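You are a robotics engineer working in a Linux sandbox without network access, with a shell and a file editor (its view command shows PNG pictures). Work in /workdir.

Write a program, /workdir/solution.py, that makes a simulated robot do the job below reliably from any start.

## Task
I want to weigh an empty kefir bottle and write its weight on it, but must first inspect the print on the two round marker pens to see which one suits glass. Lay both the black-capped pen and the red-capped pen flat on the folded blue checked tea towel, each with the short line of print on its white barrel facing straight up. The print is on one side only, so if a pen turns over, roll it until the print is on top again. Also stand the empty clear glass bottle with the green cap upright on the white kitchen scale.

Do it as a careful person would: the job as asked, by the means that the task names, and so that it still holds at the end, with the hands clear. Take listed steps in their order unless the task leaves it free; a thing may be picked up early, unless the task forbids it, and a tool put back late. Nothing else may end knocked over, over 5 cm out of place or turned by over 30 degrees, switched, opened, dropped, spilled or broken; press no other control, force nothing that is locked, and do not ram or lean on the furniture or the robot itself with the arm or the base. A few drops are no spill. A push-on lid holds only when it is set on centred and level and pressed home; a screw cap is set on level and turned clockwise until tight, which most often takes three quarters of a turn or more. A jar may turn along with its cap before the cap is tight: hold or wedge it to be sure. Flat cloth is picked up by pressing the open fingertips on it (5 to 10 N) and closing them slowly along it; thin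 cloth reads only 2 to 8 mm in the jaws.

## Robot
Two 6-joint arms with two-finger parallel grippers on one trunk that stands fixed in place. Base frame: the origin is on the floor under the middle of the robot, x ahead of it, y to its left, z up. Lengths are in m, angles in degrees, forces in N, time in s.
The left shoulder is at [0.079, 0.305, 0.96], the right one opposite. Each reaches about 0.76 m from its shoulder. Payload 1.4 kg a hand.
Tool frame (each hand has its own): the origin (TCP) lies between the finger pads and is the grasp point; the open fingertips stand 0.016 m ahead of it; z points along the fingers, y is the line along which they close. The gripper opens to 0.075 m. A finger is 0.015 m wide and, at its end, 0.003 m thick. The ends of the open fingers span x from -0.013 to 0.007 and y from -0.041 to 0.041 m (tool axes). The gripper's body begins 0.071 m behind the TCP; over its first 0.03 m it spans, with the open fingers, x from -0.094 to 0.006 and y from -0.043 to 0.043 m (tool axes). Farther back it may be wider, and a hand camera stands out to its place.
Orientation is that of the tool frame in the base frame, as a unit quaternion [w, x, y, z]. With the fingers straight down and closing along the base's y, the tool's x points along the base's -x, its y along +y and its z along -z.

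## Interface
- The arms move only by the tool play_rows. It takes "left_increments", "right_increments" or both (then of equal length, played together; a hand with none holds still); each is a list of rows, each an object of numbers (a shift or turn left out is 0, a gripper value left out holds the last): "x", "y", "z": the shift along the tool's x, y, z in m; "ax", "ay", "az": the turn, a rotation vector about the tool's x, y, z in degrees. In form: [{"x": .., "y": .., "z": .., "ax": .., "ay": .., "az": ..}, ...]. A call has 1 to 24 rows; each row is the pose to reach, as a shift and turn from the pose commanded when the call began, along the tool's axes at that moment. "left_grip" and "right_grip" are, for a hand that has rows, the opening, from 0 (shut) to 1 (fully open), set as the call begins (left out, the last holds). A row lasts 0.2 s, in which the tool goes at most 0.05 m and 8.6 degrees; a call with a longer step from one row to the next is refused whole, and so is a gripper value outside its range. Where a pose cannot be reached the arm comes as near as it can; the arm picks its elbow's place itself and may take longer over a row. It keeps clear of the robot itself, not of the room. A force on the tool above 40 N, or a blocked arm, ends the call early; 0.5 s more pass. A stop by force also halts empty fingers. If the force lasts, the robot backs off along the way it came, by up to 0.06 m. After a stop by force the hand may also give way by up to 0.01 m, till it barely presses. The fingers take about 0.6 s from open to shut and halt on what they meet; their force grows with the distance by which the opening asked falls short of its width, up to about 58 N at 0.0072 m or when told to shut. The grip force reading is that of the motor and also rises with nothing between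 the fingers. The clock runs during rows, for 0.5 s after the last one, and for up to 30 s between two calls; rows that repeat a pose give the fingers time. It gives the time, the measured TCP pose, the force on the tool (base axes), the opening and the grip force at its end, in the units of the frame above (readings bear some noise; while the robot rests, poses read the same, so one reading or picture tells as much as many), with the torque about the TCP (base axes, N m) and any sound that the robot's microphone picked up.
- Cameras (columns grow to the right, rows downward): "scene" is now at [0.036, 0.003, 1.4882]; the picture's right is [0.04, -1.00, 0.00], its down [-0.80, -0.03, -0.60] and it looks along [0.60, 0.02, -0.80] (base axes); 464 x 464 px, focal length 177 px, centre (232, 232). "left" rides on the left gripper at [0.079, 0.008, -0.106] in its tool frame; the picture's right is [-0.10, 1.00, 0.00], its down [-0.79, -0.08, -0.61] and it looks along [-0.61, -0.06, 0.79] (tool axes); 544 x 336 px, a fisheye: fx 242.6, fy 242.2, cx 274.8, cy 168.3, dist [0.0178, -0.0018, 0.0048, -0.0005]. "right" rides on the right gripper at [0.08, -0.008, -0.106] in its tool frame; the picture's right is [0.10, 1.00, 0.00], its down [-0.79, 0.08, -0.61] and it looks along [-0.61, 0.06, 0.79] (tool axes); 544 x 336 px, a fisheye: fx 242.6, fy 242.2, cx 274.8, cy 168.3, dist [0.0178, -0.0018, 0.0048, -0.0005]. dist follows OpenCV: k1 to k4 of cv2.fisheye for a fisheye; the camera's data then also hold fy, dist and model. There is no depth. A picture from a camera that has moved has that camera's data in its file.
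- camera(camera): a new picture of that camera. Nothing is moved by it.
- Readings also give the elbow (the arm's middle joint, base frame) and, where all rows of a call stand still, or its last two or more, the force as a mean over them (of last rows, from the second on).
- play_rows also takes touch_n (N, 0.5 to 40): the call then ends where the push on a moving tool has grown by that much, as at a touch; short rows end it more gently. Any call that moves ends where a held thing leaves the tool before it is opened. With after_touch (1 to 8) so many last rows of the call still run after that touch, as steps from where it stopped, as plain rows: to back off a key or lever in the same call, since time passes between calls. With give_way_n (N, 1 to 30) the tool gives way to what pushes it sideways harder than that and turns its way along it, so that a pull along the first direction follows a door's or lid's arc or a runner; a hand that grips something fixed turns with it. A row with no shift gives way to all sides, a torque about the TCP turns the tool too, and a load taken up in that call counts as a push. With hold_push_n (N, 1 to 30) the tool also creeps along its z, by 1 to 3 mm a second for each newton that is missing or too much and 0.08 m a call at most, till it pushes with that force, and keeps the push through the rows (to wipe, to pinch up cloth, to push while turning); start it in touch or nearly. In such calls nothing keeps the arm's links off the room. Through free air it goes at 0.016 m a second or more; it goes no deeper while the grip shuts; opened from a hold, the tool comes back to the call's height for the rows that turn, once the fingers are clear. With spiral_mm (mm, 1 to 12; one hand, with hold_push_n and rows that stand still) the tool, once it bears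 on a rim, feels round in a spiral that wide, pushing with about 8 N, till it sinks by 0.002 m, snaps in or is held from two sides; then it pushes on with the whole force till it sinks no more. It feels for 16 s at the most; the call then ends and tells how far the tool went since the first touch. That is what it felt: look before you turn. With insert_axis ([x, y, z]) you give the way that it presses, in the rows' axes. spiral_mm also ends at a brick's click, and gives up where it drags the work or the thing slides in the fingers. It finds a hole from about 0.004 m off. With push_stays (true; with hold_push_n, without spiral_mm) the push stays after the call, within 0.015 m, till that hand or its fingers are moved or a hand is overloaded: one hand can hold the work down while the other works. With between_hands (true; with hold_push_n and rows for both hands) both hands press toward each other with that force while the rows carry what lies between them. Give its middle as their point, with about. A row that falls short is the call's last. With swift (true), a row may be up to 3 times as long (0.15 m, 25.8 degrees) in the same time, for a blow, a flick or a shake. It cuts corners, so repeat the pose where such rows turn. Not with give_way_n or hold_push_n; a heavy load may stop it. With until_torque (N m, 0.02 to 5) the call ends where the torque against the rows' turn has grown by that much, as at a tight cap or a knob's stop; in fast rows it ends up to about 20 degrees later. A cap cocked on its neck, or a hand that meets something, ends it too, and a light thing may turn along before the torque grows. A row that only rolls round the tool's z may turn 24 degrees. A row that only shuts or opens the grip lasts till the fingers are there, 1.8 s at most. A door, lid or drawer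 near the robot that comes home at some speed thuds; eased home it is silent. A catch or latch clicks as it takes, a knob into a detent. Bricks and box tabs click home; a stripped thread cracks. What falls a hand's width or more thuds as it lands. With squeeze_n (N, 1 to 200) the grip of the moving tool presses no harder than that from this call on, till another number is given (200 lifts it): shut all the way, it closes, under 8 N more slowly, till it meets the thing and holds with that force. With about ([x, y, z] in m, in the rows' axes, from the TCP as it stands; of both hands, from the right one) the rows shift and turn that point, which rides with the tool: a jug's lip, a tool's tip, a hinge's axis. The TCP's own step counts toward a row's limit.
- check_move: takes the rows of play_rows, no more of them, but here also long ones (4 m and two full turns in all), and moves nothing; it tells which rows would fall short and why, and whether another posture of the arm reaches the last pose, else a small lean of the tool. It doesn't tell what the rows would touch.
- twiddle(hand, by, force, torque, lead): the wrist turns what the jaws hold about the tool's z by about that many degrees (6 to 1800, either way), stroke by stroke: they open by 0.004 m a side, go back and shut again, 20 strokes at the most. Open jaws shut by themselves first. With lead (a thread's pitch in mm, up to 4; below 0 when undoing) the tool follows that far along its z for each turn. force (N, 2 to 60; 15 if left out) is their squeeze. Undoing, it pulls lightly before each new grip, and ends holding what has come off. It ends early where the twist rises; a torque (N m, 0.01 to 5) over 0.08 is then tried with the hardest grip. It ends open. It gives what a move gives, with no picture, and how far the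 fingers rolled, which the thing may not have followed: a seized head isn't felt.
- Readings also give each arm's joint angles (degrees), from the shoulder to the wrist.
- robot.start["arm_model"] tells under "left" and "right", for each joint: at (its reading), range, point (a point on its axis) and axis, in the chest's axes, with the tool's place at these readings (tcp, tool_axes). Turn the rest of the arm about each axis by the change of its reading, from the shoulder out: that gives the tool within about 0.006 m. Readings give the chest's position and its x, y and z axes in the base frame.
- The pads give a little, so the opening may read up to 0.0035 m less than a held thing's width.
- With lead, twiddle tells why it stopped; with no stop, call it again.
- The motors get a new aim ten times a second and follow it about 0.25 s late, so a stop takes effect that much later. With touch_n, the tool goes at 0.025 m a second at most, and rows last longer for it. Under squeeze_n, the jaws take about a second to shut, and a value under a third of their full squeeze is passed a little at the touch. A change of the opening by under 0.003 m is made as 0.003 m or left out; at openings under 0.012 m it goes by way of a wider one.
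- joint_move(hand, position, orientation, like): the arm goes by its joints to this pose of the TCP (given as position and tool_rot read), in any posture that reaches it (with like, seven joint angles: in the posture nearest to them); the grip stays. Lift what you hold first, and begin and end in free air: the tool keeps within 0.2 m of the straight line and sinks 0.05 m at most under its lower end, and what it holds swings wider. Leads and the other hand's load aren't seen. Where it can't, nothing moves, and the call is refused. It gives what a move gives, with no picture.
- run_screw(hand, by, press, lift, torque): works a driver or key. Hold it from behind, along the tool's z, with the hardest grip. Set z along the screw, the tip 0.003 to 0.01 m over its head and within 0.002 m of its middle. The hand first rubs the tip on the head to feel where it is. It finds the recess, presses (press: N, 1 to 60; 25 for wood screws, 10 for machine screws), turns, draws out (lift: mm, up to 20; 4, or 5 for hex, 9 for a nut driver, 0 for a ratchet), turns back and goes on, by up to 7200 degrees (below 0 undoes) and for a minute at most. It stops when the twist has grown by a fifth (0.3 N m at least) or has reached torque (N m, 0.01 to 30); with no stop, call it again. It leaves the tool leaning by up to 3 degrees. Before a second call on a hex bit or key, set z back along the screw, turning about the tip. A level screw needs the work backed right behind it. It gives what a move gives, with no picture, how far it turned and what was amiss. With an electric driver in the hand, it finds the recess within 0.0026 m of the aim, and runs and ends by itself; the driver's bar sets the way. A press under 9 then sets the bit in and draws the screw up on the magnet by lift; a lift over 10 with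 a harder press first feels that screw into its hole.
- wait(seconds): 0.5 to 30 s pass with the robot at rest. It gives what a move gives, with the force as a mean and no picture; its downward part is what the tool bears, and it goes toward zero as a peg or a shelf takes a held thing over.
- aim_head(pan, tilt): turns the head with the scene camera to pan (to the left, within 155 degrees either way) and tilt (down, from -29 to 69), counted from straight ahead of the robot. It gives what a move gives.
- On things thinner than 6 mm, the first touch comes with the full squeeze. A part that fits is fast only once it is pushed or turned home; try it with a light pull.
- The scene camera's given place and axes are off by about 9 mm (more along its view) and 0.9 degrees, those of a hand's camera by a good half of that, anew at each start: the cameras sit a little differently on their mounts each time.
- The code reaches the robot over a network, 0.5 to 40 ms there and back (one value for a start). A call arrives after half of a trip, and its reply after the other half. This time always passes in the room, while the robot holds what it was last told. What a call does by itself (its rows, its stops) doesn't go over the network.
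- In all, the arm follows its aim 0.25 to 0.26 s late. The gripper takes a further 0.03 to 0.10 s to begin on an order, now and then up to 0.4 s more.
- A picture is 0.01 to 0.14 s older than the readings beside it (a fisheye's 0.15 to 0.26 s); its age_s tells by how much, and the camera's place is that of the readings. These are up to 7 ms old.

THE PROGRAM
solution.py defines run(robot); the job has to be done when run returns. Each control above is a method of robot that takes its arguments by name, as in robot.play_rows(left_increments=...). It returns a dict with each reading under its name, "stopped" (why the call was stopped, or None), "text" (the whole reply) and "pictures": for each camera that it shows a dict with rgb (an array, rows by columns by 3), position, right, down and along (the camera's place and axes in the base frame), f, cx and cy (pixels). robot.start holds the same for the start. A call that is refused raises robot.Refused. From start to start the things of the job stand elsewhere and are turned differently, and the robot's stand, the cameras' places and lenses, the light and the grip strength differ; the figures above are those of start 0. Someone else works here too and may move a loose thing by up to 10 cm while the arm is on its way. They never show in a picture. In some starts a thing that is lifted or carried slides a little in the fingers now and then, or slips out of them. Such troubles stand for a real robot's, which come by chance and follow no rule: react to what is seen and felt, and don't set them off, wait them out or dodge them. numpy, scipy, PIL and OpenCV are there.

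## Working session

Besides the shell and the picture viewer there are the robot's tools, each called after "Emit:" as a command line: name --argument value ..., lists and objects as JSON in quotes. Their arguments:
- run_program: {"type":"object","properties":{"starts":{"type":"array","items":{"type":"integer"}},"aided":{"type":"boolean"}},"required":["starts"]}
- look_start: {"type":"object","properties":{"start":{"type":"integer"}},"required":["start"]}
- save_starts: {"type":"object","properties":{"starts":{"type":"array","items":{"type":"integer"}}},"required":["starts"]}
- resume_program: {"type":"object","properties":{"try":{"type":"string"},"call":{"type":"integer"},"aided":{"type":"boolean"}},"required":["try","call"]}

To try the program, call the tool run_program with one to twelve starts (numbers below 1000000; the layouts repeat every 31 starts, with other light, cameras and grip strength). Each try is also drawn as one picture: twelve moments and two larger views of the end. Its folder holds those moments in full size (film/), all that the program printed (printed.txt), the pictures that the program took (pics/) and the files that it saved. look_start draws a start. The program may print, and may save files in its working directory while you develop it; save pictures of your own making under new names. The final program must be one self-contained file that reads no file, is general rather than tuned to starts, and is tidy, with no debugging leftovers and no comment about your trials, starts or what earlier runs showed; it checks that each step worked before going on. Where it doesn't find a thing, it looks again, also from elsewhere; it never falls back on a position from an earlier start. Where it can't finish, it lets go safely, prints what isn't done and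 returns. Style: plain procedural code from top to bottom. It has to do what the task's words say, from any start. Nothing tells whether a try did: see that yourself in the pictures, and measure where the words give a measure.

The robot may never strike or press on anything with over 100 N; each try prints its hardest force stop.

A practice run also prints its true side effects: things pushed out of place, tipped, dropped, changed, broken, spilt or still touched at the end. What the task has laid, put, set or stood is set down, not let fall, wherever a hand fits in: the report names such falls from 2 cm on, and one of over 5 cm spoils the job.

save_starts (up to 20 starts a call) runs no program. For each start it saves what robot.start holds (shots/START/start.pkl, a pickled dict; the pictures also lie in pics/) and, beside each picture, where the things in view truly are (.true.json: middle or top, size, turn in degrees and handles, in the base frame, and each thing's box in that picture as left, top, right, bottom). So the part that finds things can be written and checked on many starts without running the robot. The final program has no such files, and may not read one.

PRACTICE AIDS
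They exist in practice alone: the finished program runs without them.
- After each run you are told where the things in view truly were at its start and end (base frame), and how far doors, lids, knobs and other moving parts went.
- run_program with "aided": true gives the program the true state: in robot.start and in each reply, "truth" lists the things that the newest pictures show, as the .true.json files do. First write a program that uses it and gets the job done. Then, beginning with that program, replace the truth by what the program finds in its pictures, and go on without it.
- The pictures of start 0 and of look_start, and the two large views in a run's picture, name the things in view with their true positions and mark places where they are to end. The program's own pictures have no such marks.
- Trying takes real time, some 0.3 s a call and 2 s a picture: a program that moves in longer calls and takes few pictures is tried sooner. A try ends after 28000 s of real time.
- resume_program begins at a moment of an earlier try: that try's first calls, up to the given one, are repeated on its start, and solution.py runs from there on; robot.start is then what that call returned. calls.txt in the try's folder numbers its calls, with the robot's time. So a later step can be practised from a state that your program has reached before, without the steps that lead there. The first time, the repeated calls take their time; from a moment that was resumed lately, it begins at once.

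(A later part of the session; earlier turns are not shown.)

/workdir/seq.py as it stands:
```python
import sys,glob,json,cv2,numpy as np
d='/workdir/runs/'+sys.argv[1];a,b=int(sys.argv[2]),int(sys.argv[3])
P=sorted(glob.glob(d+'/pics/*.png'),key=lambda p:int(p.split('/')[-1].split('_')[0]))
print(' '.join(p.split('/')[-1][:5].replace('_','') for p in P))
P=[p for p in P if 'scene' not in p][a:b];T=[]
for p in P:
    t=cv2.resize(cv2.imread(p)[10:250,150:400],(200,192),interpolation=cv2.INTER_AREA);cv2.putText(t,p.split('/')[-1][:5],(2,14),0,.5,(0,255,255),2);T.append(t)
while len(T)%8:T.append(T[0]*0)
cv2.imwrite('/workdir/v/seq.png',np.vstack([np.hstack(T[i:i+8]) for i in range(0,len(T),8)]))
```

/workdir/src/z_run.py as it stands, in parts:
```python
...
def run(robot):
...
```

Emit:
run_program --starts '[331,332,333,334,335,336,337,338,339,340]'

```text
start 331: the program ran to its end; ended at 299 s after 175 calls; force stops 0; side effects: none; picture: runs/025_start331/film.png
truly, at the start (base frame, m): marker pen middle [0.508, -0.324, 0.919], turned 173.0 degrees; folded tea towel middle [0.531, -0.138, 0.918], turned -98.0 degrees; marker pen middle [0.478, 0.02, 0.919], turned 149.0 degrees; glass bottle middle [0.726, -0.074, 1.023], turned -149.0 degrees; kitchen scale pan top [0.538, 0.17, 0.928], turned -90.0 degrees; kitchen scale tare button middle [0.434, 0.115, 0.929], slid to -0.0 (shut 0.0, open 0.002); top left unit drawer middle [0.577, 0.4, 0.786], slid to 0.0 (shut 0.0, open 0.475); kitchen scale middle [0.52, 0.17, 0.919], turned -90.0 degrees; second left unit drawer middle [0.577, 0.4, 0.641], slid to 0.0 (shut 0.0, open 0.475); kitchen timer middle [0.66, 0.49, 0.927], turned -80.0 degrees; dial middle [0.66, 0.49,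 0.958], turned to 0.0 degrees (shut 0.0, open 355.0); right middle cupboard door middle [0.379, -0.499, 0.515], turned to 0.0 degrees (shut 0.0, open 108.0)
truly, at the end (base frame, m): marker pen middle [0.524, -0.159, 0.936], turned 167.0 degrees; folded tea towel middle [0.532, -0.138, 0.918], turned -98.0 degrees; marker pen middle [0.535, -0.116, 0.936], turned 168.0 degrees; glass bottle middle [0.542, 0.171, 1.041], turned -123.0 degrees; kitchen scale pan top [0.538, 0.17, 0.928], turned -90.0 degrees; dial middle [0.66, 0.49, 0.958], turned to 0.0 degrees (shut 0.0, open 355.0); kitchen timer middle [0.66, 0.49, 0.927], turned -80.0 degrees; top left unit drawer middle [0.577, 0.4, 0.786], slid to 0.0 (shut 0.0, open 0.475)
truly, parts that move: kitchen scale tare button slides from 0 (shut) to 2 (open) mm: -0 at the start, -0 to -0 on the way, -0 at the end; top left unit drawer slides from 0 (shut) to 475 (open) mm: 0 at the start, 0 to 0 on the way, 0 at the end; second left unit drawer slides from 0 (shut) to 475 (open) mm: 0 at the start, 0 to 0 on the way, 0 at the end; dial turns from 0 (shut) to 355 (open) degrees: 0 at the start, 0 to 0 on the way, 0 at the end; right middle cupboard door turns from 0 (shut) to 108 (open) degrees: 0 at the start, 0 to 0 on the way, 0 at the end; left middle cupboard door turns from 0 (shut) to 108 (open) degrees: 0 at the start, 0 to 0 on the way, 0 at the end; kettle switch turns from 0 (shut) to 14 (open) degrees: 0 at the start, 0 to 0 on the way, 0 at the end

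start 332: the program ran to its end; ended at 315 s after 185 calls; force stops 0; side effects: none; picture: runs/025_start332/film.png
truly, at the start (base frame, m): marker pen middle [0.543, -0.366, 0.919], turned 140.0 degrees; folded tea towel middle [0.625, -0.163, 0.918], turned 16.0 degrees; marker pen middle [0.477, 0.065, 0.919], turned -16.0 degrees; glass bottle middle [0.613, 0.024, 1.023], turned 61.0 degrees; kitchen scale pan top [0.588, 0.22, 0.928], turned -90.0 degrees; kitchen scale tare button middle [0.484, 0.165, 0.929], slid to -0.0 (shut 0.0, open 0.002); kitchen scale middle [0.57, 0.22, 0.919], turned -90.0 degrees; top left unit drawer middle [0.627, 0.45, 0.786], slid to 0.0 (shut 0.0, open 0.475); right middle cupboard door middle [0.429, -0.449, 0.515], turned to 0.0 degrees (shut 0.0, open 108.0); second left unit drawer middle [0.627, 0.45, 0.641], slid to 0.0 (shut 0.0, open 0.475)
truly, at the end (base frame, m): marker pen middle [0.625, -0.184, 0.936], turned 179.0 degrees; folded tea towel middle [0.628, -0.163, 0.918], turned 16.0 degrees; marker pen middle [0.628, -0.142, 0.936], turned 1.0 degrees; glass bottle middle [0.591, 0.221, 1.041], turned 74.0 degrees; kitchen scale pan top [0.588, 0.22, 0.928], turned -90.0 degrees; wooden spoon middle [0.47, -0.85, 0.918], turned -90.0 degrees
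truly, parts that move: kitchen scale tare button slides from 0 (shut) to 2 (open) mm: -0 at the start, -0 to -0 on the way, -0 at the end; top left unit drawer slides from 0 (shut) to 475 (open) mm: 0 at the start, 0 to 0 on the way, 0 at the end; right middle cupboard door turns from 0 (shut) to 108 (open) degrees: 0 at the start, 0 to 0 on the way, 0 at the end; second left unit drawer slides from 0 (shut) to 475 (open) mm: 0 at the start, 0 to 0 on the way, 0 at the end; left middle cupboard door turns from 0 (shut) to 108 (open) degrees: 0 at the start, 0 to 0 on the way, 0 at the end; dial turns from 0 (shut) to 355 (open) degrees: 0 at the start, 0 to 0 on the way, 0 at the end; kettle switch turns from 0 (shut) to 14 (open) degrees: 0 at the start, 0 to 0 on the way, 0 at the end

start 333: the program ran to its end; ended at 250 s after 145 calls; force stops 0; side effects: none; picture: runs/025_start333/film.png
truly, at the start (base frame, m): marker pen middle [0.467, -0.376, 0.919], turned 106.0 degrees; folded tea towel middle [0.535, -0.154, 0.918], turned -74.0 degrees; marker pen middle [0.45, 0.034, 0.919], turned 15.0 degrees; glass bottle middle [0.65, 0.02, 1.023], turned -90.0 degrees; kitchen scale pan top [0.538, 0.17, 0.928], turned -90.0 degrees; kitchen scale tare button middle [0.434, 0.115, 0.929], slid to -0.0 (shut 0.0, open 0.002); top left unit drawer middle [0.577, 0.4, 0.786], slid to 0.0 (shut 0.0, open 0.475); kitchen scale middle [0.52, 0.17, 0.919], turned -90.0 degrees; second left unit drawer middle [0.577, 0.4, 0.641], slid to 0.0 (shut 0.0, open 0.475); kitchen timer middle [0.66, 0.49, 0.927], turned -80.0 degrees; dial middle [0.66, 0.49, 0.958], turned to 0.0 degrees (shut 0.0, open 355.0); right middle cupboard door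 middle [0.379, -0.499, 0.515], turned to 0.0 degrees (shut 0.0, open 108.0)
truly, at the end (base frame, m): marker pen middle [0.538, -0.173, 0.936], turned -168.0 degrees; folded tea towel middle [0.535, -0.154, 0.918], turned -74.0 degrees; marker pen middle [0.533, -0.13, 0.936], turned 11.0 degrees; glass bottle middle [0.548, 0.166, 1.041], turned -80.0 degrees; kitchen scale pan top [0.538, 0.17, 0.928], turned -90.0 degrees; dial middle [0.66, 0.49, 0.958], turned to 0.0 degrees (shut 0.0, open 355.0); kitchen timer middle [0.66, 0.49, 0.927], turned -80.0 degrees; top left unit drawer middle [0.577, 0.4, 0.786], slid to 0.0 (shut 0.0, open 0.475)
truly, parts that move: kitchen scale tare button slides from 0 (shut) to 2 (open) mm: -0 at the start, -0 to -0 on the way, -0 at the end; top left unit drawer slides from 0 (shut) to 475 (open) mm: 0 at the start, 0 to 0 on the way, 0 at the end; second left unit drawer slides from 0 (shut) to 475 (open) mm: 0 at the start, 0 to 0 on the way, 0 at the end; dial turns from 0 (shut) to 355 (open) degrees: 0 at the start, 0 to 0 on the way, 0 at the end; right middle cupboard door turns from 0 (shut) to 108 (open) degrees: 0 at the start, 0 to 0 on the way, 0 at the end; left middle cupboard door turns from 0 (shut) to 108 (open) degrees: 0 at the start, 0 to 0 on the way, 0 at the end; kettle switch turns from 0 (shut) to 14 (open) degrees: 0 at the start, 0 to 0 on the way, 0 at the end

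start 334: the program ran to its end; ended at 270 s after 155 calls; force stops 0; side effects: none; picture: runs/025_start334/film.png
truly, at the start (base frame, m): marker pen middle [0.555, -0.246, 0.919], turned -111.0 degrees; folded tea towel middle [0.49, -0.04, 0.918], turned 160.0 degrees; marker pen middle [0.522, 0.114, 0.919], turned -7.0 degrees; glass bottle middle [0.749, -0.001, 1.023], turned -176.0 degrees; kitchen scale pan top [0.588, 0.27, 0.928], turned -90.0 degrees; kitchen scale tare button middle [0.484, 0.215, 0.929], slid to -0.0 (shut 0.0, open 0.002); kitchen scale middle [0.57, 0.27, 0.919], turned -90.0 degrees; top left unit drawer middle [0.627, 0.5, 0.786], slid to 0.0 (shut 0.0, open 0.475); right middle cupboard door middle [0.429, -0.399, 0.515], turned to 0.0 degrees (shut 0.0, open 108.0)
truly, at the end (base frame, m): marker pen middle [0.479, -0.061, 0.936], turned 166.0 degrees; folded tea towel middle [0.49, -0.041, 0.918], turned 160.0 degrees; marker pen middle [0.495, -0.019, 0.936], turned -12.0 degrees; glass bottle middle [0.594, 0.266, 1.041], turned -156.0 degrees; kitchen scale pan top [0.588, 0.27, 0.928], turned -90.0 degrees; wooden spoon middle [0.47, -0.8, 0.918], turned -90.0 degrees; kitchen scale middle [0.57, 0.27, 0.919], turned -90.0 degrees; green bottle cap middle [0.594, 0.266, 1.149], turned -156.0 degrees; top left unit drawer middle [0.627, 0.5, 0.786], slid to 0.0 (shut 0.0, open 0.475)
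truly, parts that move: kitchen scale tare button slides from 0 (shut) to 2 (open) mm: -0 at the start, -0 to -0 on the way, -0 at the end; top left unit drawer slides from 0 (shut) to 475 (open) mm: 0 at the start, 0 to 0 on the way, 0 at the end; right middle cupboard door turns from 0 (shut) to 108 (open) degrees: 0 at the start, 0 to 0 on the way, 0 at the end; left middle cupboard door turns from 0 (shut) to 108 (open) degrees: 0 at the start, 0 to 0 on the way, 0 at the end; dial turns from 0 (shut) to 355 (open) degrees: 0 at the start, 0 to 0 on the way, 0 at the end

start 335: the program ran to its end; ended at 278 s after 161 calls; force stops 0; side effects: none; picture: runs/025_start335/film.png
truly, at the start (base frame, m): marker pen middle [0.474, -0.38, 0.919], turned 135.0 degrees; folded tea towel middle [0.549, -0.172, 0.918], turned 112.0 degrees; marker pen middle [0.536, 0.023, 0.919], turned -7.0 degrees; glass bottle middle [0.713, -0.006, 1.023], turned 127.0 degrees; kitchen scale pan top [0.588, 0.17, 0.928], turned -90.0 degrees; kitchen scale tare button middle [0.484, 0.115, 0.929], slid to -0.0 (shut 0.0, open 0.002); kitchen scale middle [0.57, 0.17, 0.919], turned -90.0 degrees; top left unit drawer middle [0.627, 0.4, 0.786], slid to 0.0 (shut 0.0, open 0.475); wooden spoon middle [0.47, -0.9, 0.918], turned -90.0 degrees; right middle cupboard door middle [0.429, -0.499, 0.515], turned to 0.0 degrees (shut 0.0, open 108.0); second left unit drawer middle [0.627, 0.4, 0.641], slid to 0.0 (shut 0.0, open 0.475); kitchen timer middle [0.71, 0.49, 0.927], turned -80.0 degrees
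truly, at the end (base frame, m): marker pen middle [0.541, -0.189, 0.936], turned 167.0 degrees; folded tea towel middle [0.549, -0.172, 0.918], turned 112.0 degrees; marker pen middle [0.554, -0.153, 0.936], turned -13.0 degrees; glass bottle middle [0.593, 0.166, 1.041], turned 144.0 degrees; kitchen scale pan top [0.588, 0.17, 0.928], turned -90.0 degrees
truly, parts that move: kitchen scale tare button slides from 0 (shut) to 2 (open) mm: -0 at the start, -0 to -0 on the way, -0 at the end; top left unit drawer slides from 0 (shut) to 475 (open) mm: 0 at the start, 0 to 0 on the way, 0 at the end; right middle cupboard door turns from 0 (shut) to 108 (open) degrees: 0 at the start, 0 to 0 on the way, 0 at the end; second left unit drawer slides from 0 (shut) to 475 (open) mm: 0 at the start, 0 to 0 on the way, 0 at the end; dial turns from 0 (shut) to 355 (open) degrees: 0 at the start, 0 to 0 on the way, 0 at the end; left middle cupboard door turns from 0 (shut) to 108 (open) degrees: 0 at the start, 0 to 0 on the way, 0 at the end; kettle switch turns from 0 (shut) to 14 (open) degrees: 0 at the start, 0 to 0 on the way, 0 at the end

start 336: the program ran to its end; ended at 274 s after 152 calls; force stops 0; side effects: none; picture: runs/025_start336/film.png
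truly, at the start (base frame, m): marker pen middle [0.489, -0.303, 0.919], turned -106.0 degrees; folded tea towel middle [0.571, -0.099, 0.918], turned -23.0 degrees; marker pen middle [0.511, 0.091, 0.919], turned -10.0 degrees; glass bottle middle [0.725, 0.002, 1.023], turned -83.0 degrees; kitchen scale pan top [0.538, 0.22, 0.928], turned -90.0 degrees; kitchen scale tare button middle [0.434, 0.165, 0.929], slid to -0.0 (shut 0.0, open 0.002); kitchen scale middle [0.52, 0.22, 0.919], turned -90.0 degrees; top left unit drawer middle [0.577, 0.45, 0.786], slid to 0.0 (shut 0.0, open 0.475); second left unit drawer middle [0.577, 0.45, 0.641], slid to 0.0 (shut 0.0, open 0.475); right middle cupboard door middle [0.379, -0.449, 0.515], turned to 0.0 degrees (shut 0.0, open 108.0); kitchen timer middle [0.66, 0.54, 0.927], turned -80.0 degrees; dial middle [0.66, 0.54, 0.958], turned to 0.0 degrees (shut 0.0, open 355.0); muslin jar cover middle [0.73, -0.44, 0.91], its own corners [[0.635, -0.378, 0.91], [0.668, -0.535, 0.91], [0.825, -0.502, 0.91], [0.792, -0.345, 0.91]], 100% lying open
truly, at the end (base frame, m): marker pen middle [0.561, -0.113, 0.936], turned 155.0 degrees; folded tea towel middle [0.572, -0.1, 0.918], turned -23.0 degrees; marker pen middle [0.586, -0.07, 0.936], turned -24.0 degrees; glass bottle middle [0.529, 0.228, 1.041], turned -67.0 degrees; kitchen scale pan top [0.538, 0.22, 0.928], turned -90.0 degrees; wooden spoon middle [0.42, -0.85, 0.918], turned -90.0 degrees; green bottle cap middle [0.529, 0.228, 1.149], turned -67.0 degrees; kitchen scale middle [0.52, 0.22, 0.919], turned -90.0 degrees; dial middle [0.66, 0.54, 0.958], turned to 0.0 degrees (shut 0.0, open 355.0); top left unit drawer middle [0.577, 0.45, 0.786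], slid to 0.0 (shut 0.0, open 0.475); kitchen timer middle [0.66, 0.54, 0.927], turned -80.0 degrees
truly, parts that move: kitchen scale tare button slides from 0 (shut) to 2 (open) mm: -0 at the start, -0 to -0 on the way, -0 at the end; top left unit drawer slides from 0 (shut) to 475 (open) mm: 0 at the start, 0 to 0 on the way, 0 at the end; second left unit drawer slides from 0 (shut) to 475 (open) mm: 0 at the start, 0 to 0 on the way, 0 at the end; right middle cupboard door turns from 0 (shut) to 108 (open) degrees: 0 at the start, 0 to 0 on the way, 0 at the end; dial turns from 0 (shut) to 355 (open) degrees: 0 at the start, 0 to 0 on the way, 0 at the end; left middle cupboard door turns from 0 (shut) to 108 (open) degrees: 0 at the start, 0 to 0 on the way, 0 at the end

start 337: the program ran to its end; ended at 260 s after 145 calls; force stops 0; side effects: none; picture: runs/025_start337/film.png
truly, at the start (base frame, m): marker pen middle [0.596, -0.272, 0.919], turned -134.0 degrees; folded tea towel middle [0.483, -0.074, 0.918], turned 53.0 degrees; marker pen middle [0.403, 0.091, 0.919], turned 0.0 degrees; glass bottle middle [0.654, -0.011, 1.023], turned 103.0 degrees; kitchen scale pan top [0.538, 0.22, 0.928], turned -90.0 degrees; kitchen scale tare button middle [0.434, 0.165, 0.929], slid to -0.0 (shut 0.0, open 0.002); kitchen scale middle [0.52, 0.22, 0.919], turned -90.0 degrees; right middle cupboard door middle [0.379, -0.449, 0.515], turned to 0.0 degrees (shut 0.0, open 108.0); top left unit drawer middle [0.577, 0.45, 0.786], slid to 0.0 (shut 0.0, open 0.475); dial middle [0.66, 0.54, 0.958], turned to 0.0 degrees (shut 0.0, open 355.0); muslin jar cover middle [0.73, -0.44, 0.91], its own corners [[0.635, -0.378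, 0.91], [0.668, -0.535, 0.91], [0.825, -0.502, 0.91], [0.792, -0.345, 0.91]], 100% lying open; kitchen timer middle [0.66, 0.54, 0.927], turned -80.0 degrees
truly, at the end (base frame, m): marker pen middle [0.478, -0.092, 0.936], turned -179.0 degrees; folded tea towel middle [0.483, -0.075, 0.918], turned 53.0 degrees; marker pen middle [0.484, -0.052, 0.936], turned 0.0 degrees; glass bottle middle [0.563, 0.217, 1.041], turned 124.0 degrees; kitchen scale pan top [0.538, 0.22, 0.928], turned -90.0 degrees; wooden spoon middle [0.42, -0.85, 0.918], turned -90.0 degrees; kitchen scale middle [0.52, 0.22, 0.919], turned -90.0 degrees; dial middle [0.66, 0.54, 0.958], turned to 0.0 degrees (shut 0.0, open 355.0); top left unit drawer middle [0.577, 0.45, 0.786], slid to 0.0 (shut 0.0, open 0.475); kitchen timer middle [0.66, 0.54, 0.927], turned -80.0 degrees
truly, parts that move: kitchen scale tare button slides from 0 (shut) to 2 (open) mm: -0 at the start, -0 to -0 on the way, -0 at the end; right middle cupboard door turns from 0 (shut) to 108 (open) degrees: 0 at the start, 0 to 0 on the way, 0 at the end; top left unit drawer slides from 0 (shut) to 475 (open) mm: 0 at the start, 0 to 0 on the way, 0 at the end; dial turns from 0 (shut) to 355 (open) degrees: 0 at the start, 0 to 0 on the way, 0 at the end; left middle cupboard door turns from 0 (shut) to 108 (open) degrees: 0 at the start, 0 to 0 on the way, 0 at the end; kettle switch turns from 0 (shut) to 14 (open) degrees: 0 at the start, 0 to 0 on the way, 0 at the end

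start 338: the program ran to its end; ended at 386 s after 238 calls; force stops 0; side effects: none; picture: runs/025_start338/film.png
truly, at the start (base frame, m): marker pen middle [0.491, -0.383, 0.919], turned 115.0 degrees; folded tea towel middle [0.519, -0.152, 0.918], turned 65.0 degrees; marker pen middle [0.496, -0.001, 0.919], turned -165.0 degrees; glass bottle middle [0.722, -0.073, 1.023], turned -114.0 degrees; kitchen scale pan top [0.538, 0.17, 0.928], turned -90.0 degrees; kitchen scale tare button middle [0.434, 0.115, 0.929], slid to -0.0 (shut 0.0, open 0.002); top left unit drawer middle [0.577, 0.4, 0.786], slid to 0.0 (shut 0.0, open 0.475); kitchen scale middle [0.52, 0.17, 0.919], turned -90.0 degrees; second left unit drawer middle [0.577, 0.4, 0.641], slid to 0.0 (shut 0.0, open 0.475); kitchen timer middle [0.66, 0.49, 0.927], turned -80.0 degrees; dial middle [0.66, 0.49, 0.958], turned to 0.0 degrees (shut 0.0, open 355.0); right middle cupboard door middle [0.379, -0.499, 0.515], turned to 0.0 degrees (shut 0.0, open 108.0)
truly, at the end (base frame, m): marker pen middle [0.516, -0.173, 0.936], turned 179.0 degrees; folded tea towel middle [0.518, -0.152, 0.918], turned 65.0 degrees; marker pen middle [0.517, -0.129, 0.936], turned 180.0 degrees; glass bottle middle [0.536, 0.174, 1.041], turned -88.0 degrees; kitchen scale pan top [0.538, 0.17, 0.928], turned -90.0 degrees; dial middle [0.66, 0.49, 0.958], turned to 0.0 degrees (shut 0.0, open 355.0); kitchen timer middle [0.66, 0.49, 0.927], turned -80.0 degrees; top left unit drawer middle [0.577, 0.4, 0.786], slid to 0.0 (shut 0.0, open 0.475)
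truly, parts that move: kitchen scale tare button slides from 0 (shut) to 2 (open) mm: -0 at the start, -0 to -0 on the way, -0 at the end; top left unit drawer slides from 0 (shut) to 475 (open) mm: 0 at the start, 0 to 0 on the way, 0 at the end; second left unit drawer slides from 0 (shut) to 475 (open) mm: 0 at the start, 0 to 0 on the way, 0 at the end; dial turns from 0 (shut) to 355 (open) degrees: 0 at the start, 0 to 0 on the way, 0 at the end; right middle cupboard door turns from 0 (shut) to 108 (open) degrees: 0 at the start, 0 to 0 on the way, 0 at the end; kettle switch turns from 0 (shut) to 14 (open) degrees: 0 at the start, 0 to 0 on the way, 0 at the end

start 339: the program ran to its end; ended at 257 s after 141 calls; force stops 0; side effects: none; picture: runs/025_start339/film.png
truly, at the start (base frame, m): marker pen middle [0.551, -0.284, 0.919], turned 171.0 degrees; folded tea towel middle [0.42, -0.106, 0.918], turned 94.0 degrees; marker pen middle [0.485, 0.074, 0.919], turned -162.0 degrees; glass bottle middle [0.673, 0.045, 1.023], turned 129.0 degrees; kitchen scale pan top [0.538, 0.22, 0.928], turned -90.0 degrees; kitchen scale tare button middle [0.434, 0.165, 0.929], slid to -0.0 (shut 0.0, open 0.002); kitchen scale middle [0.52, 0.22, 0.919], turned -90.0 degrees; top left unit drawer middle [0.577, 0.45, 0.786], slid to 0.0 (shut 0.0, open 0.475); dial middle [0.66, 0.54, 0.958], turned to 0.0 degrees (shut 0.0, open 355.0); kitchen timer middle [0.66, 0.54, 0.927], turned -80.0 degrees
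truly, at the end (base frame, m): marker pen middle [0.413, -0.126, 0.936], turned 170.0 degrees; folded tea towel middle [0.42, -0.107, 0.918], turned 94.0 degrees; marker pen middle [0.421, -0.082, 0.936], turned 170.0 degrees; glass bottle middle [0.542, 0.221, 1.041], turned 143.0 degrees; kitchen scale pan top [0.538, 0.22, 0.928], turned -90.0 degrees; dial middle [0.66, 0.54, 0.958], turned to 0.0 degrees (shut 0.0, open 355.0); wooden spoon middle [0.42, -0.85, 0.918], turned -90.0 degrees; top left unit drawer middle [0.577, 0.45, 0.786], slid to 0.0 (shut 0.0, open 0.475); kitchen timer middle [0.66, 0.54, 0.927], turned -80.0 degrees; kitchen scale middle [0.52, 0.22, 0.919], turned -90.0 degrees; green bottle cap middle [0.542, 0.221, 1.149], turned 143.0 degrees
truly, parts that move: kitchen scale tare button slides from 0 (shut) to 2 (open) mm: -0 at the start, -0 to -0 on the way, -0 at the end; top left unit drawer slides from 0 (shut) to 475 (open) mm: 0 at the start, 0 to 0 on the way, 0 at the end; dial turns from 0 (shut) to 355 (open) degrees: 0 at the start, 0 to 0 on the way, 0 at the end; left middle cupboard door turns from 0 (shut) to 108 (open) degrees: 0 at the start, 0 to 0 on the way, 0 at the end; kettle switch turns from 0 (shut) to 14 (open) degrees: 0 at the start, 0 to 0 on the way, 0 at the end

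start 340: the program ran to its end; ended at 259 s after 146 calls; force stops 0; side effects: none; picture: runs/025_start340/film.png
truly, at the start (base frame, m): marker pen middle [0.434, -0.235, 0.919], turned -26.0 degrees; folded tea towel middle [0.514, -0.003, 0.918], turned -73.0 degrees; marker pen middle [0.376, 0.188, 0.919], turned 91.0 degrees; glass bottle middle [0.767, 0.15, 1.023], turned 53.0 degrees; kitchen scale pan top [0.538, 0.32, 0.928], turned -90.0 degrees; kitchen scale tare button middle [0.434, 0.265, 0.929], slid to -0.0 (shut 0.0, open 0.002); kitchen scale middle [0.52, 0.32, 0.919], turned -90.0 degrees; wooden spoon middle [0.42, -0.75, 0.918], turned -90.0 degrees; small glass bowl middle [0.73, 0.27, 0.939], turned -90.0 degrees; top left unit drawer middle [0.577, 0.55, 0.786], slid to 0.0 (shut 0.0, open 0.475)
truly, at the end (base frame, m): marker pen middle [0.525, -0.022, 0.936], turned 24.0 degrees; folded tea towel middle [0.514, -0.001, 0.918], turned -73.0 degrees; marker pen middle [0.503, 0.042, 0.936], turned -167.0 degrees; glass bottle middle [0.549, 0.322, 1.041], turned 66.0 degrees; kitchen scale pan top [0.538, 0.32, 0.928], turned -90.0 degrees; wooden spoon middle [0.42, -0.75, 0.918], turned -90.0 degrees; kitchen scale middle [0.52, 0.32, 0.919], turned -90.0 degrees; green bottle cap middle [0.549, 0.322, 1.149], turned 66.0 degrees; top left unit drawer middle [0.577, 0.55, 0.786], slid to 0.0 (shut 0.0, open 0.475); dial middle [0.66, 0.64, 0.958], turned to 0.0 degrees (shut 0.0, open 355.0); kitchen timer middle [0.66, 0.64, 0.927], turned -80.0 degrees
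truly, parts that move: kitchen scale tare button slides from 0 (shut) to 2 (open) mm: -0 at the start, -0 to -0 on the way, -0 at the end; top left unit drawer slides from 0 (shut) to 475 (open) mm: 0 at the start, 0 to 0 on the way, 0 at the end; dial turns from 0 (shut) to 355 (open) degrees: 0 at the start, 0 to 0 on the way, 0 at the end; right middle cupboard door turns from 0 (shut) to 108 (open) degrees: 0 at the start, 0 to 0 on the way, 0 at the end; left middle cupboard door turns from 0 (shut) to 108 (open) degrees: 0 at the start, 0 to 0 on the way, 0 at the end; kettle switch turns from 0 (shut) to 14 (open) degrees: 0 at the start, 0 to 0 on the way, 0 at the end
```

```bash
cd /workdir && cat runs/025_*/printed.txt; python3 fin.py 025; for s in 331 332 336 338; do echo $s $(ls runs/025_start$s/pics/*.png | xargs -n1 basename | sed 's/_\(.\).*/\1/' | tr '\n' ' '); done; cat fin.py
```

```text
331 000l 000r 000s 008s 010s 014l 020r 024s 028r 034r 039r 050r 052s 064r 068s 073l 078l 083l 093l 109r 115r 119r 129r 132s 144r 147s 150r 154s 157r 161r 164r 185s 205s
332 000l 000r 000s 008s 010s 014l 020r 024s 028r 034r 041r 053r 055s 068r 072s 077r 080r 084r 091r 103s 108r 111r 115r 118r 123r 128r 140r 142r 144s 147r 158r 161s 164r 168s 171l 175l 178l 197s 216s
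336 000l 000r 000s 008s 010s 014l 020r 024s 029r 035r 040r 051r 053s 066r 070s 074l 080l 085l 095l 097s 111r 113r 117s 121r 123r 127s 132l 135l 138l 161s 180s
338 000l 000r 000s 008s 010s 014l 019r 024s 028r 033r 038r 048r 050s 062r 066s 071r 074r 078r 082r 087r 093r 097r 111r 113s 116r 128r 132r 138r 142r 154r 157s 160r 171r 176r 180r 184r 195r 197s 200r 209r 212s 215r 219s 223r 227r 230r 253s 273s
import sys,glob,json,cv2,numpy as np
sys.path.insert(0,'/workdir')
tiles=[]
for d in sorted(glob.glob(f'/workdir/runs/{sys.argv[1]}_start*')):
    P=[p for p in sorted(glob.glob(d+'/pics/*.json'),key=lambda p:int(p.split('/')[-1].split('_')[0])) if 'scene' not in p and 'true' not in p]
    P=[p for p in P if json.load(open(p))['along'][2]<-0.12]
    im=cv2.imread(P[-1].replace('.json','.png')).astype(np.float32)
    b=(im[...,0]>im[...,2]*1.35+8).astype(np.uint8);b=cv2.morphologyEx(b,cv2.MORPH_OPEN,np.ones((5,5)));ys,xs=np.nonzero(b)
    cx,cy=int(np.clip(np.median(xs),150,394)),int(np.clip(np.median(ys),110,226))
    t=cv2.resize(im[cy-110:cy+110,cx-150:cx+150],None,fx=1.4,fy=1.4,interpolation=cv2.INTER_CUBIC).clip(0,255).astype(np.uint8)
    cv2.putText(t,d.split('start')[-1]+' '+P[-1].split('/')[-1][:-5],(4,16),0,.55,(0,255,255),2);tiles.append(t)
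while len(tiles)%4:tiles.append(tiles[0]*0)
cv2.imwrite('/workdir/v/fin_%s.png'%sys.argv[1],np.vstack([np.hstack(tiles[i:i+4]) for i in range(0,len(tiles),4)]))
```

View /workdir/v/fin_025.png

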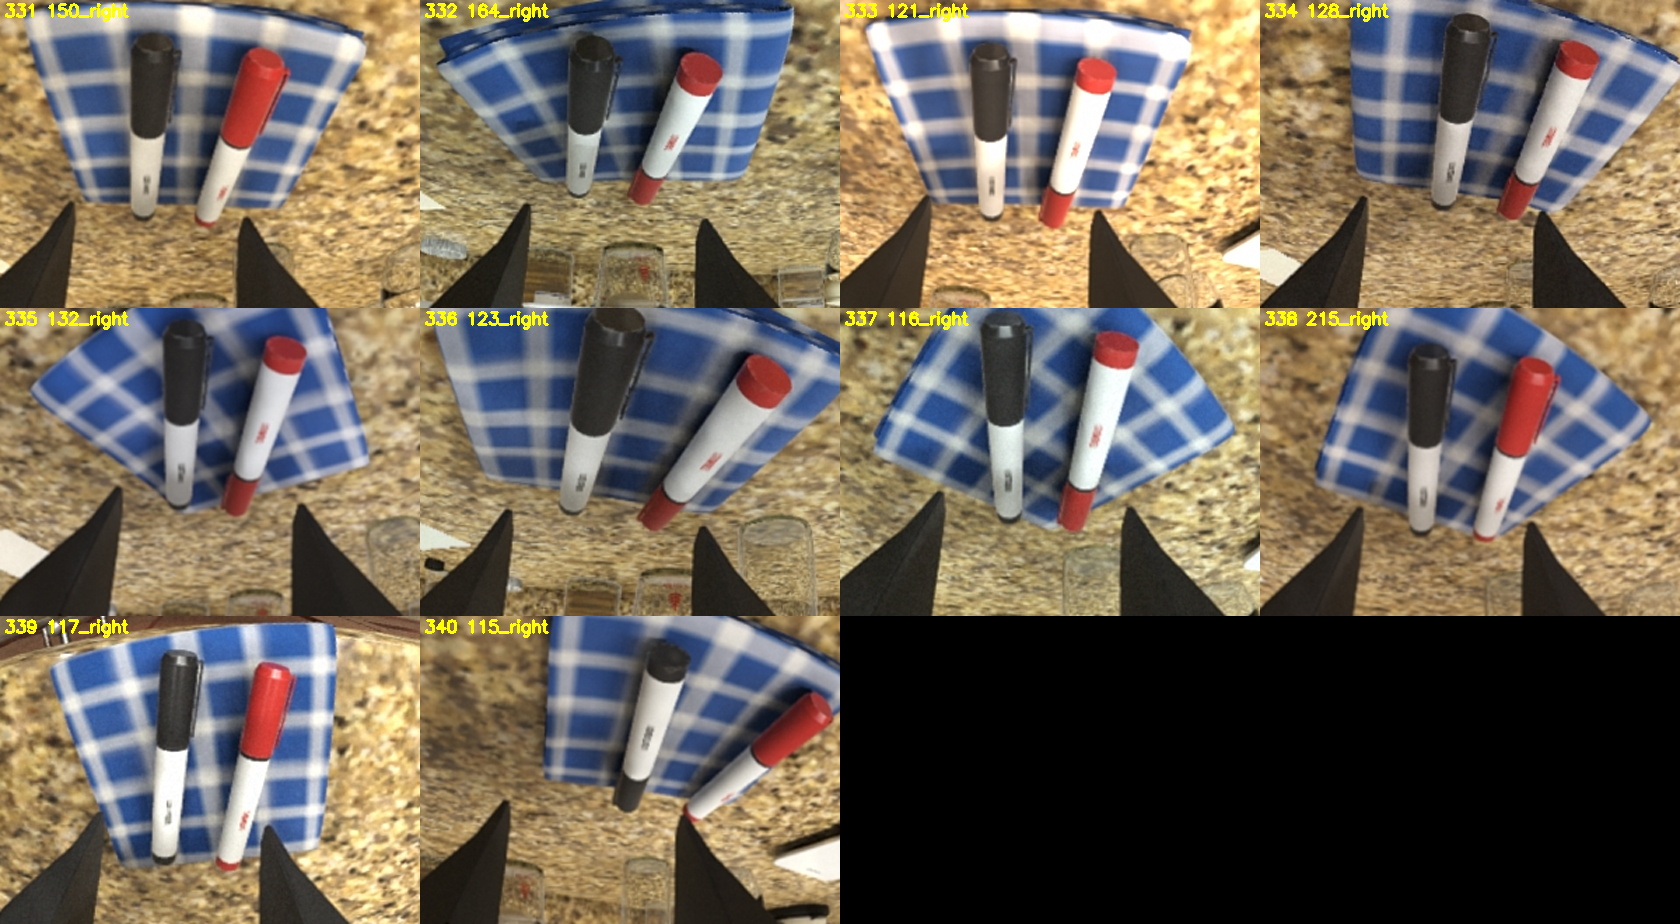

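```bash
cd /workdir && python3 seq.py 025_start340 60 116 && cp v/seq.png v/seq340.png && python3 seq.py 025_start338 70 210
```

```text
000s 000l 000r 005s 007s 011l 017r 021s 025r 031r 037r 047r 049s 062r 066s 071l 076l 081l 092l 094s 106l 110s 115r 119s 123l 126l 130l 155s 174sTraceback (most recent call last):
  File "/workdir/seq.py", line 9, in <module>
    cv2.imwrite('/workdir/v/seq.png',np.vstack([np.hstack(T[i:i+8]) for i in range(0,len(T),8)]))
                                     ~~~~~~~~~^^^^^^^^^^^^^^^^^^^^^^^^^^^^^^^^^^^^^^^^^^^^^^^^^^
    return _nx.concatenate(arrs, 0, dtype=dtype, casting=casting)
           ~~~~~~~~~~~~~~~^^^^^^^^^^^^^^^^^^^^^^^^^^^^^^^^^^^^^^^
ValueError: need at least one array to concatenate
```

View /workdir/v/seq340.png

```text
The path /workdir/v/seq340.png does not exist. Please provide a valid path.
```

View /workdir/v/seq.png

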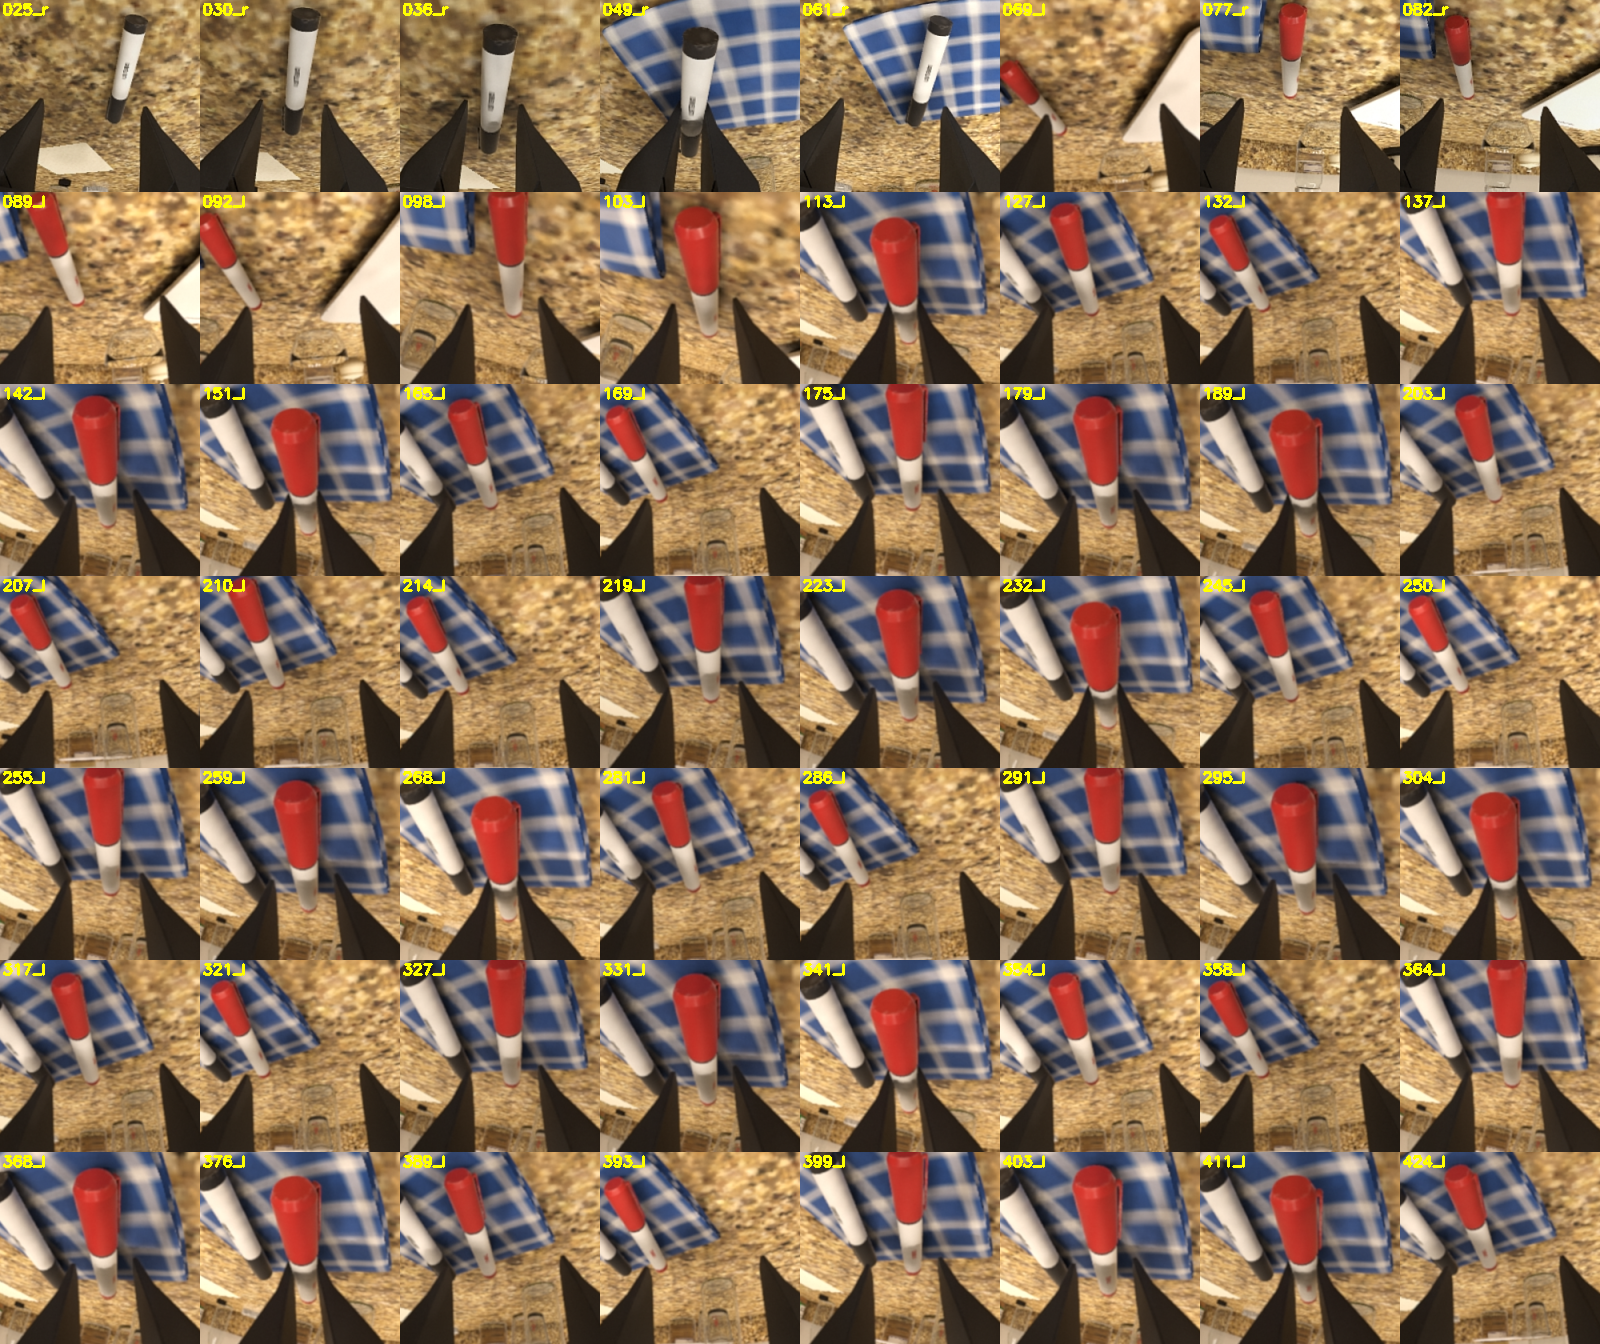

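```bash
cd /workdir && cat > mm.py <<'E'
import sys,glob,cv2,numpy as np
T=[]
for a in sys.argv[1:]:
    if 'start' in a: run=a;continue
    f=glob.glob(f'runs/{run}/pics/{a[:3]}_{a[3]}*.png')[0];im=cv2.imread(f)
    im=im[0:300,122:422] if a[3]!='s' else cv2.resize(im[170:290,190:310],(300,300))
    im=cv2.resize(im,(260,260),interpolation=cv2.INTER_AREA);cv2.putText(im,run.split('start')[1]+' '+a,(3,14),0,.5,(0,255,255),2);T.append(im)
while len(T)%6:T.append(T[0]*0)
cv2.imwrite('v/mm.png',np.vstack([np.hstack(T[i:i+6]) for i in range(0,len(T),6)]))
E
python3 mm.py 025_start340 106l 025_start338 066s 071r 074r 078r 082r 087r 093r 097r 111r 113s 116r 128r 132r 154r 171r 176r 209r
```

```text
(no output)
```

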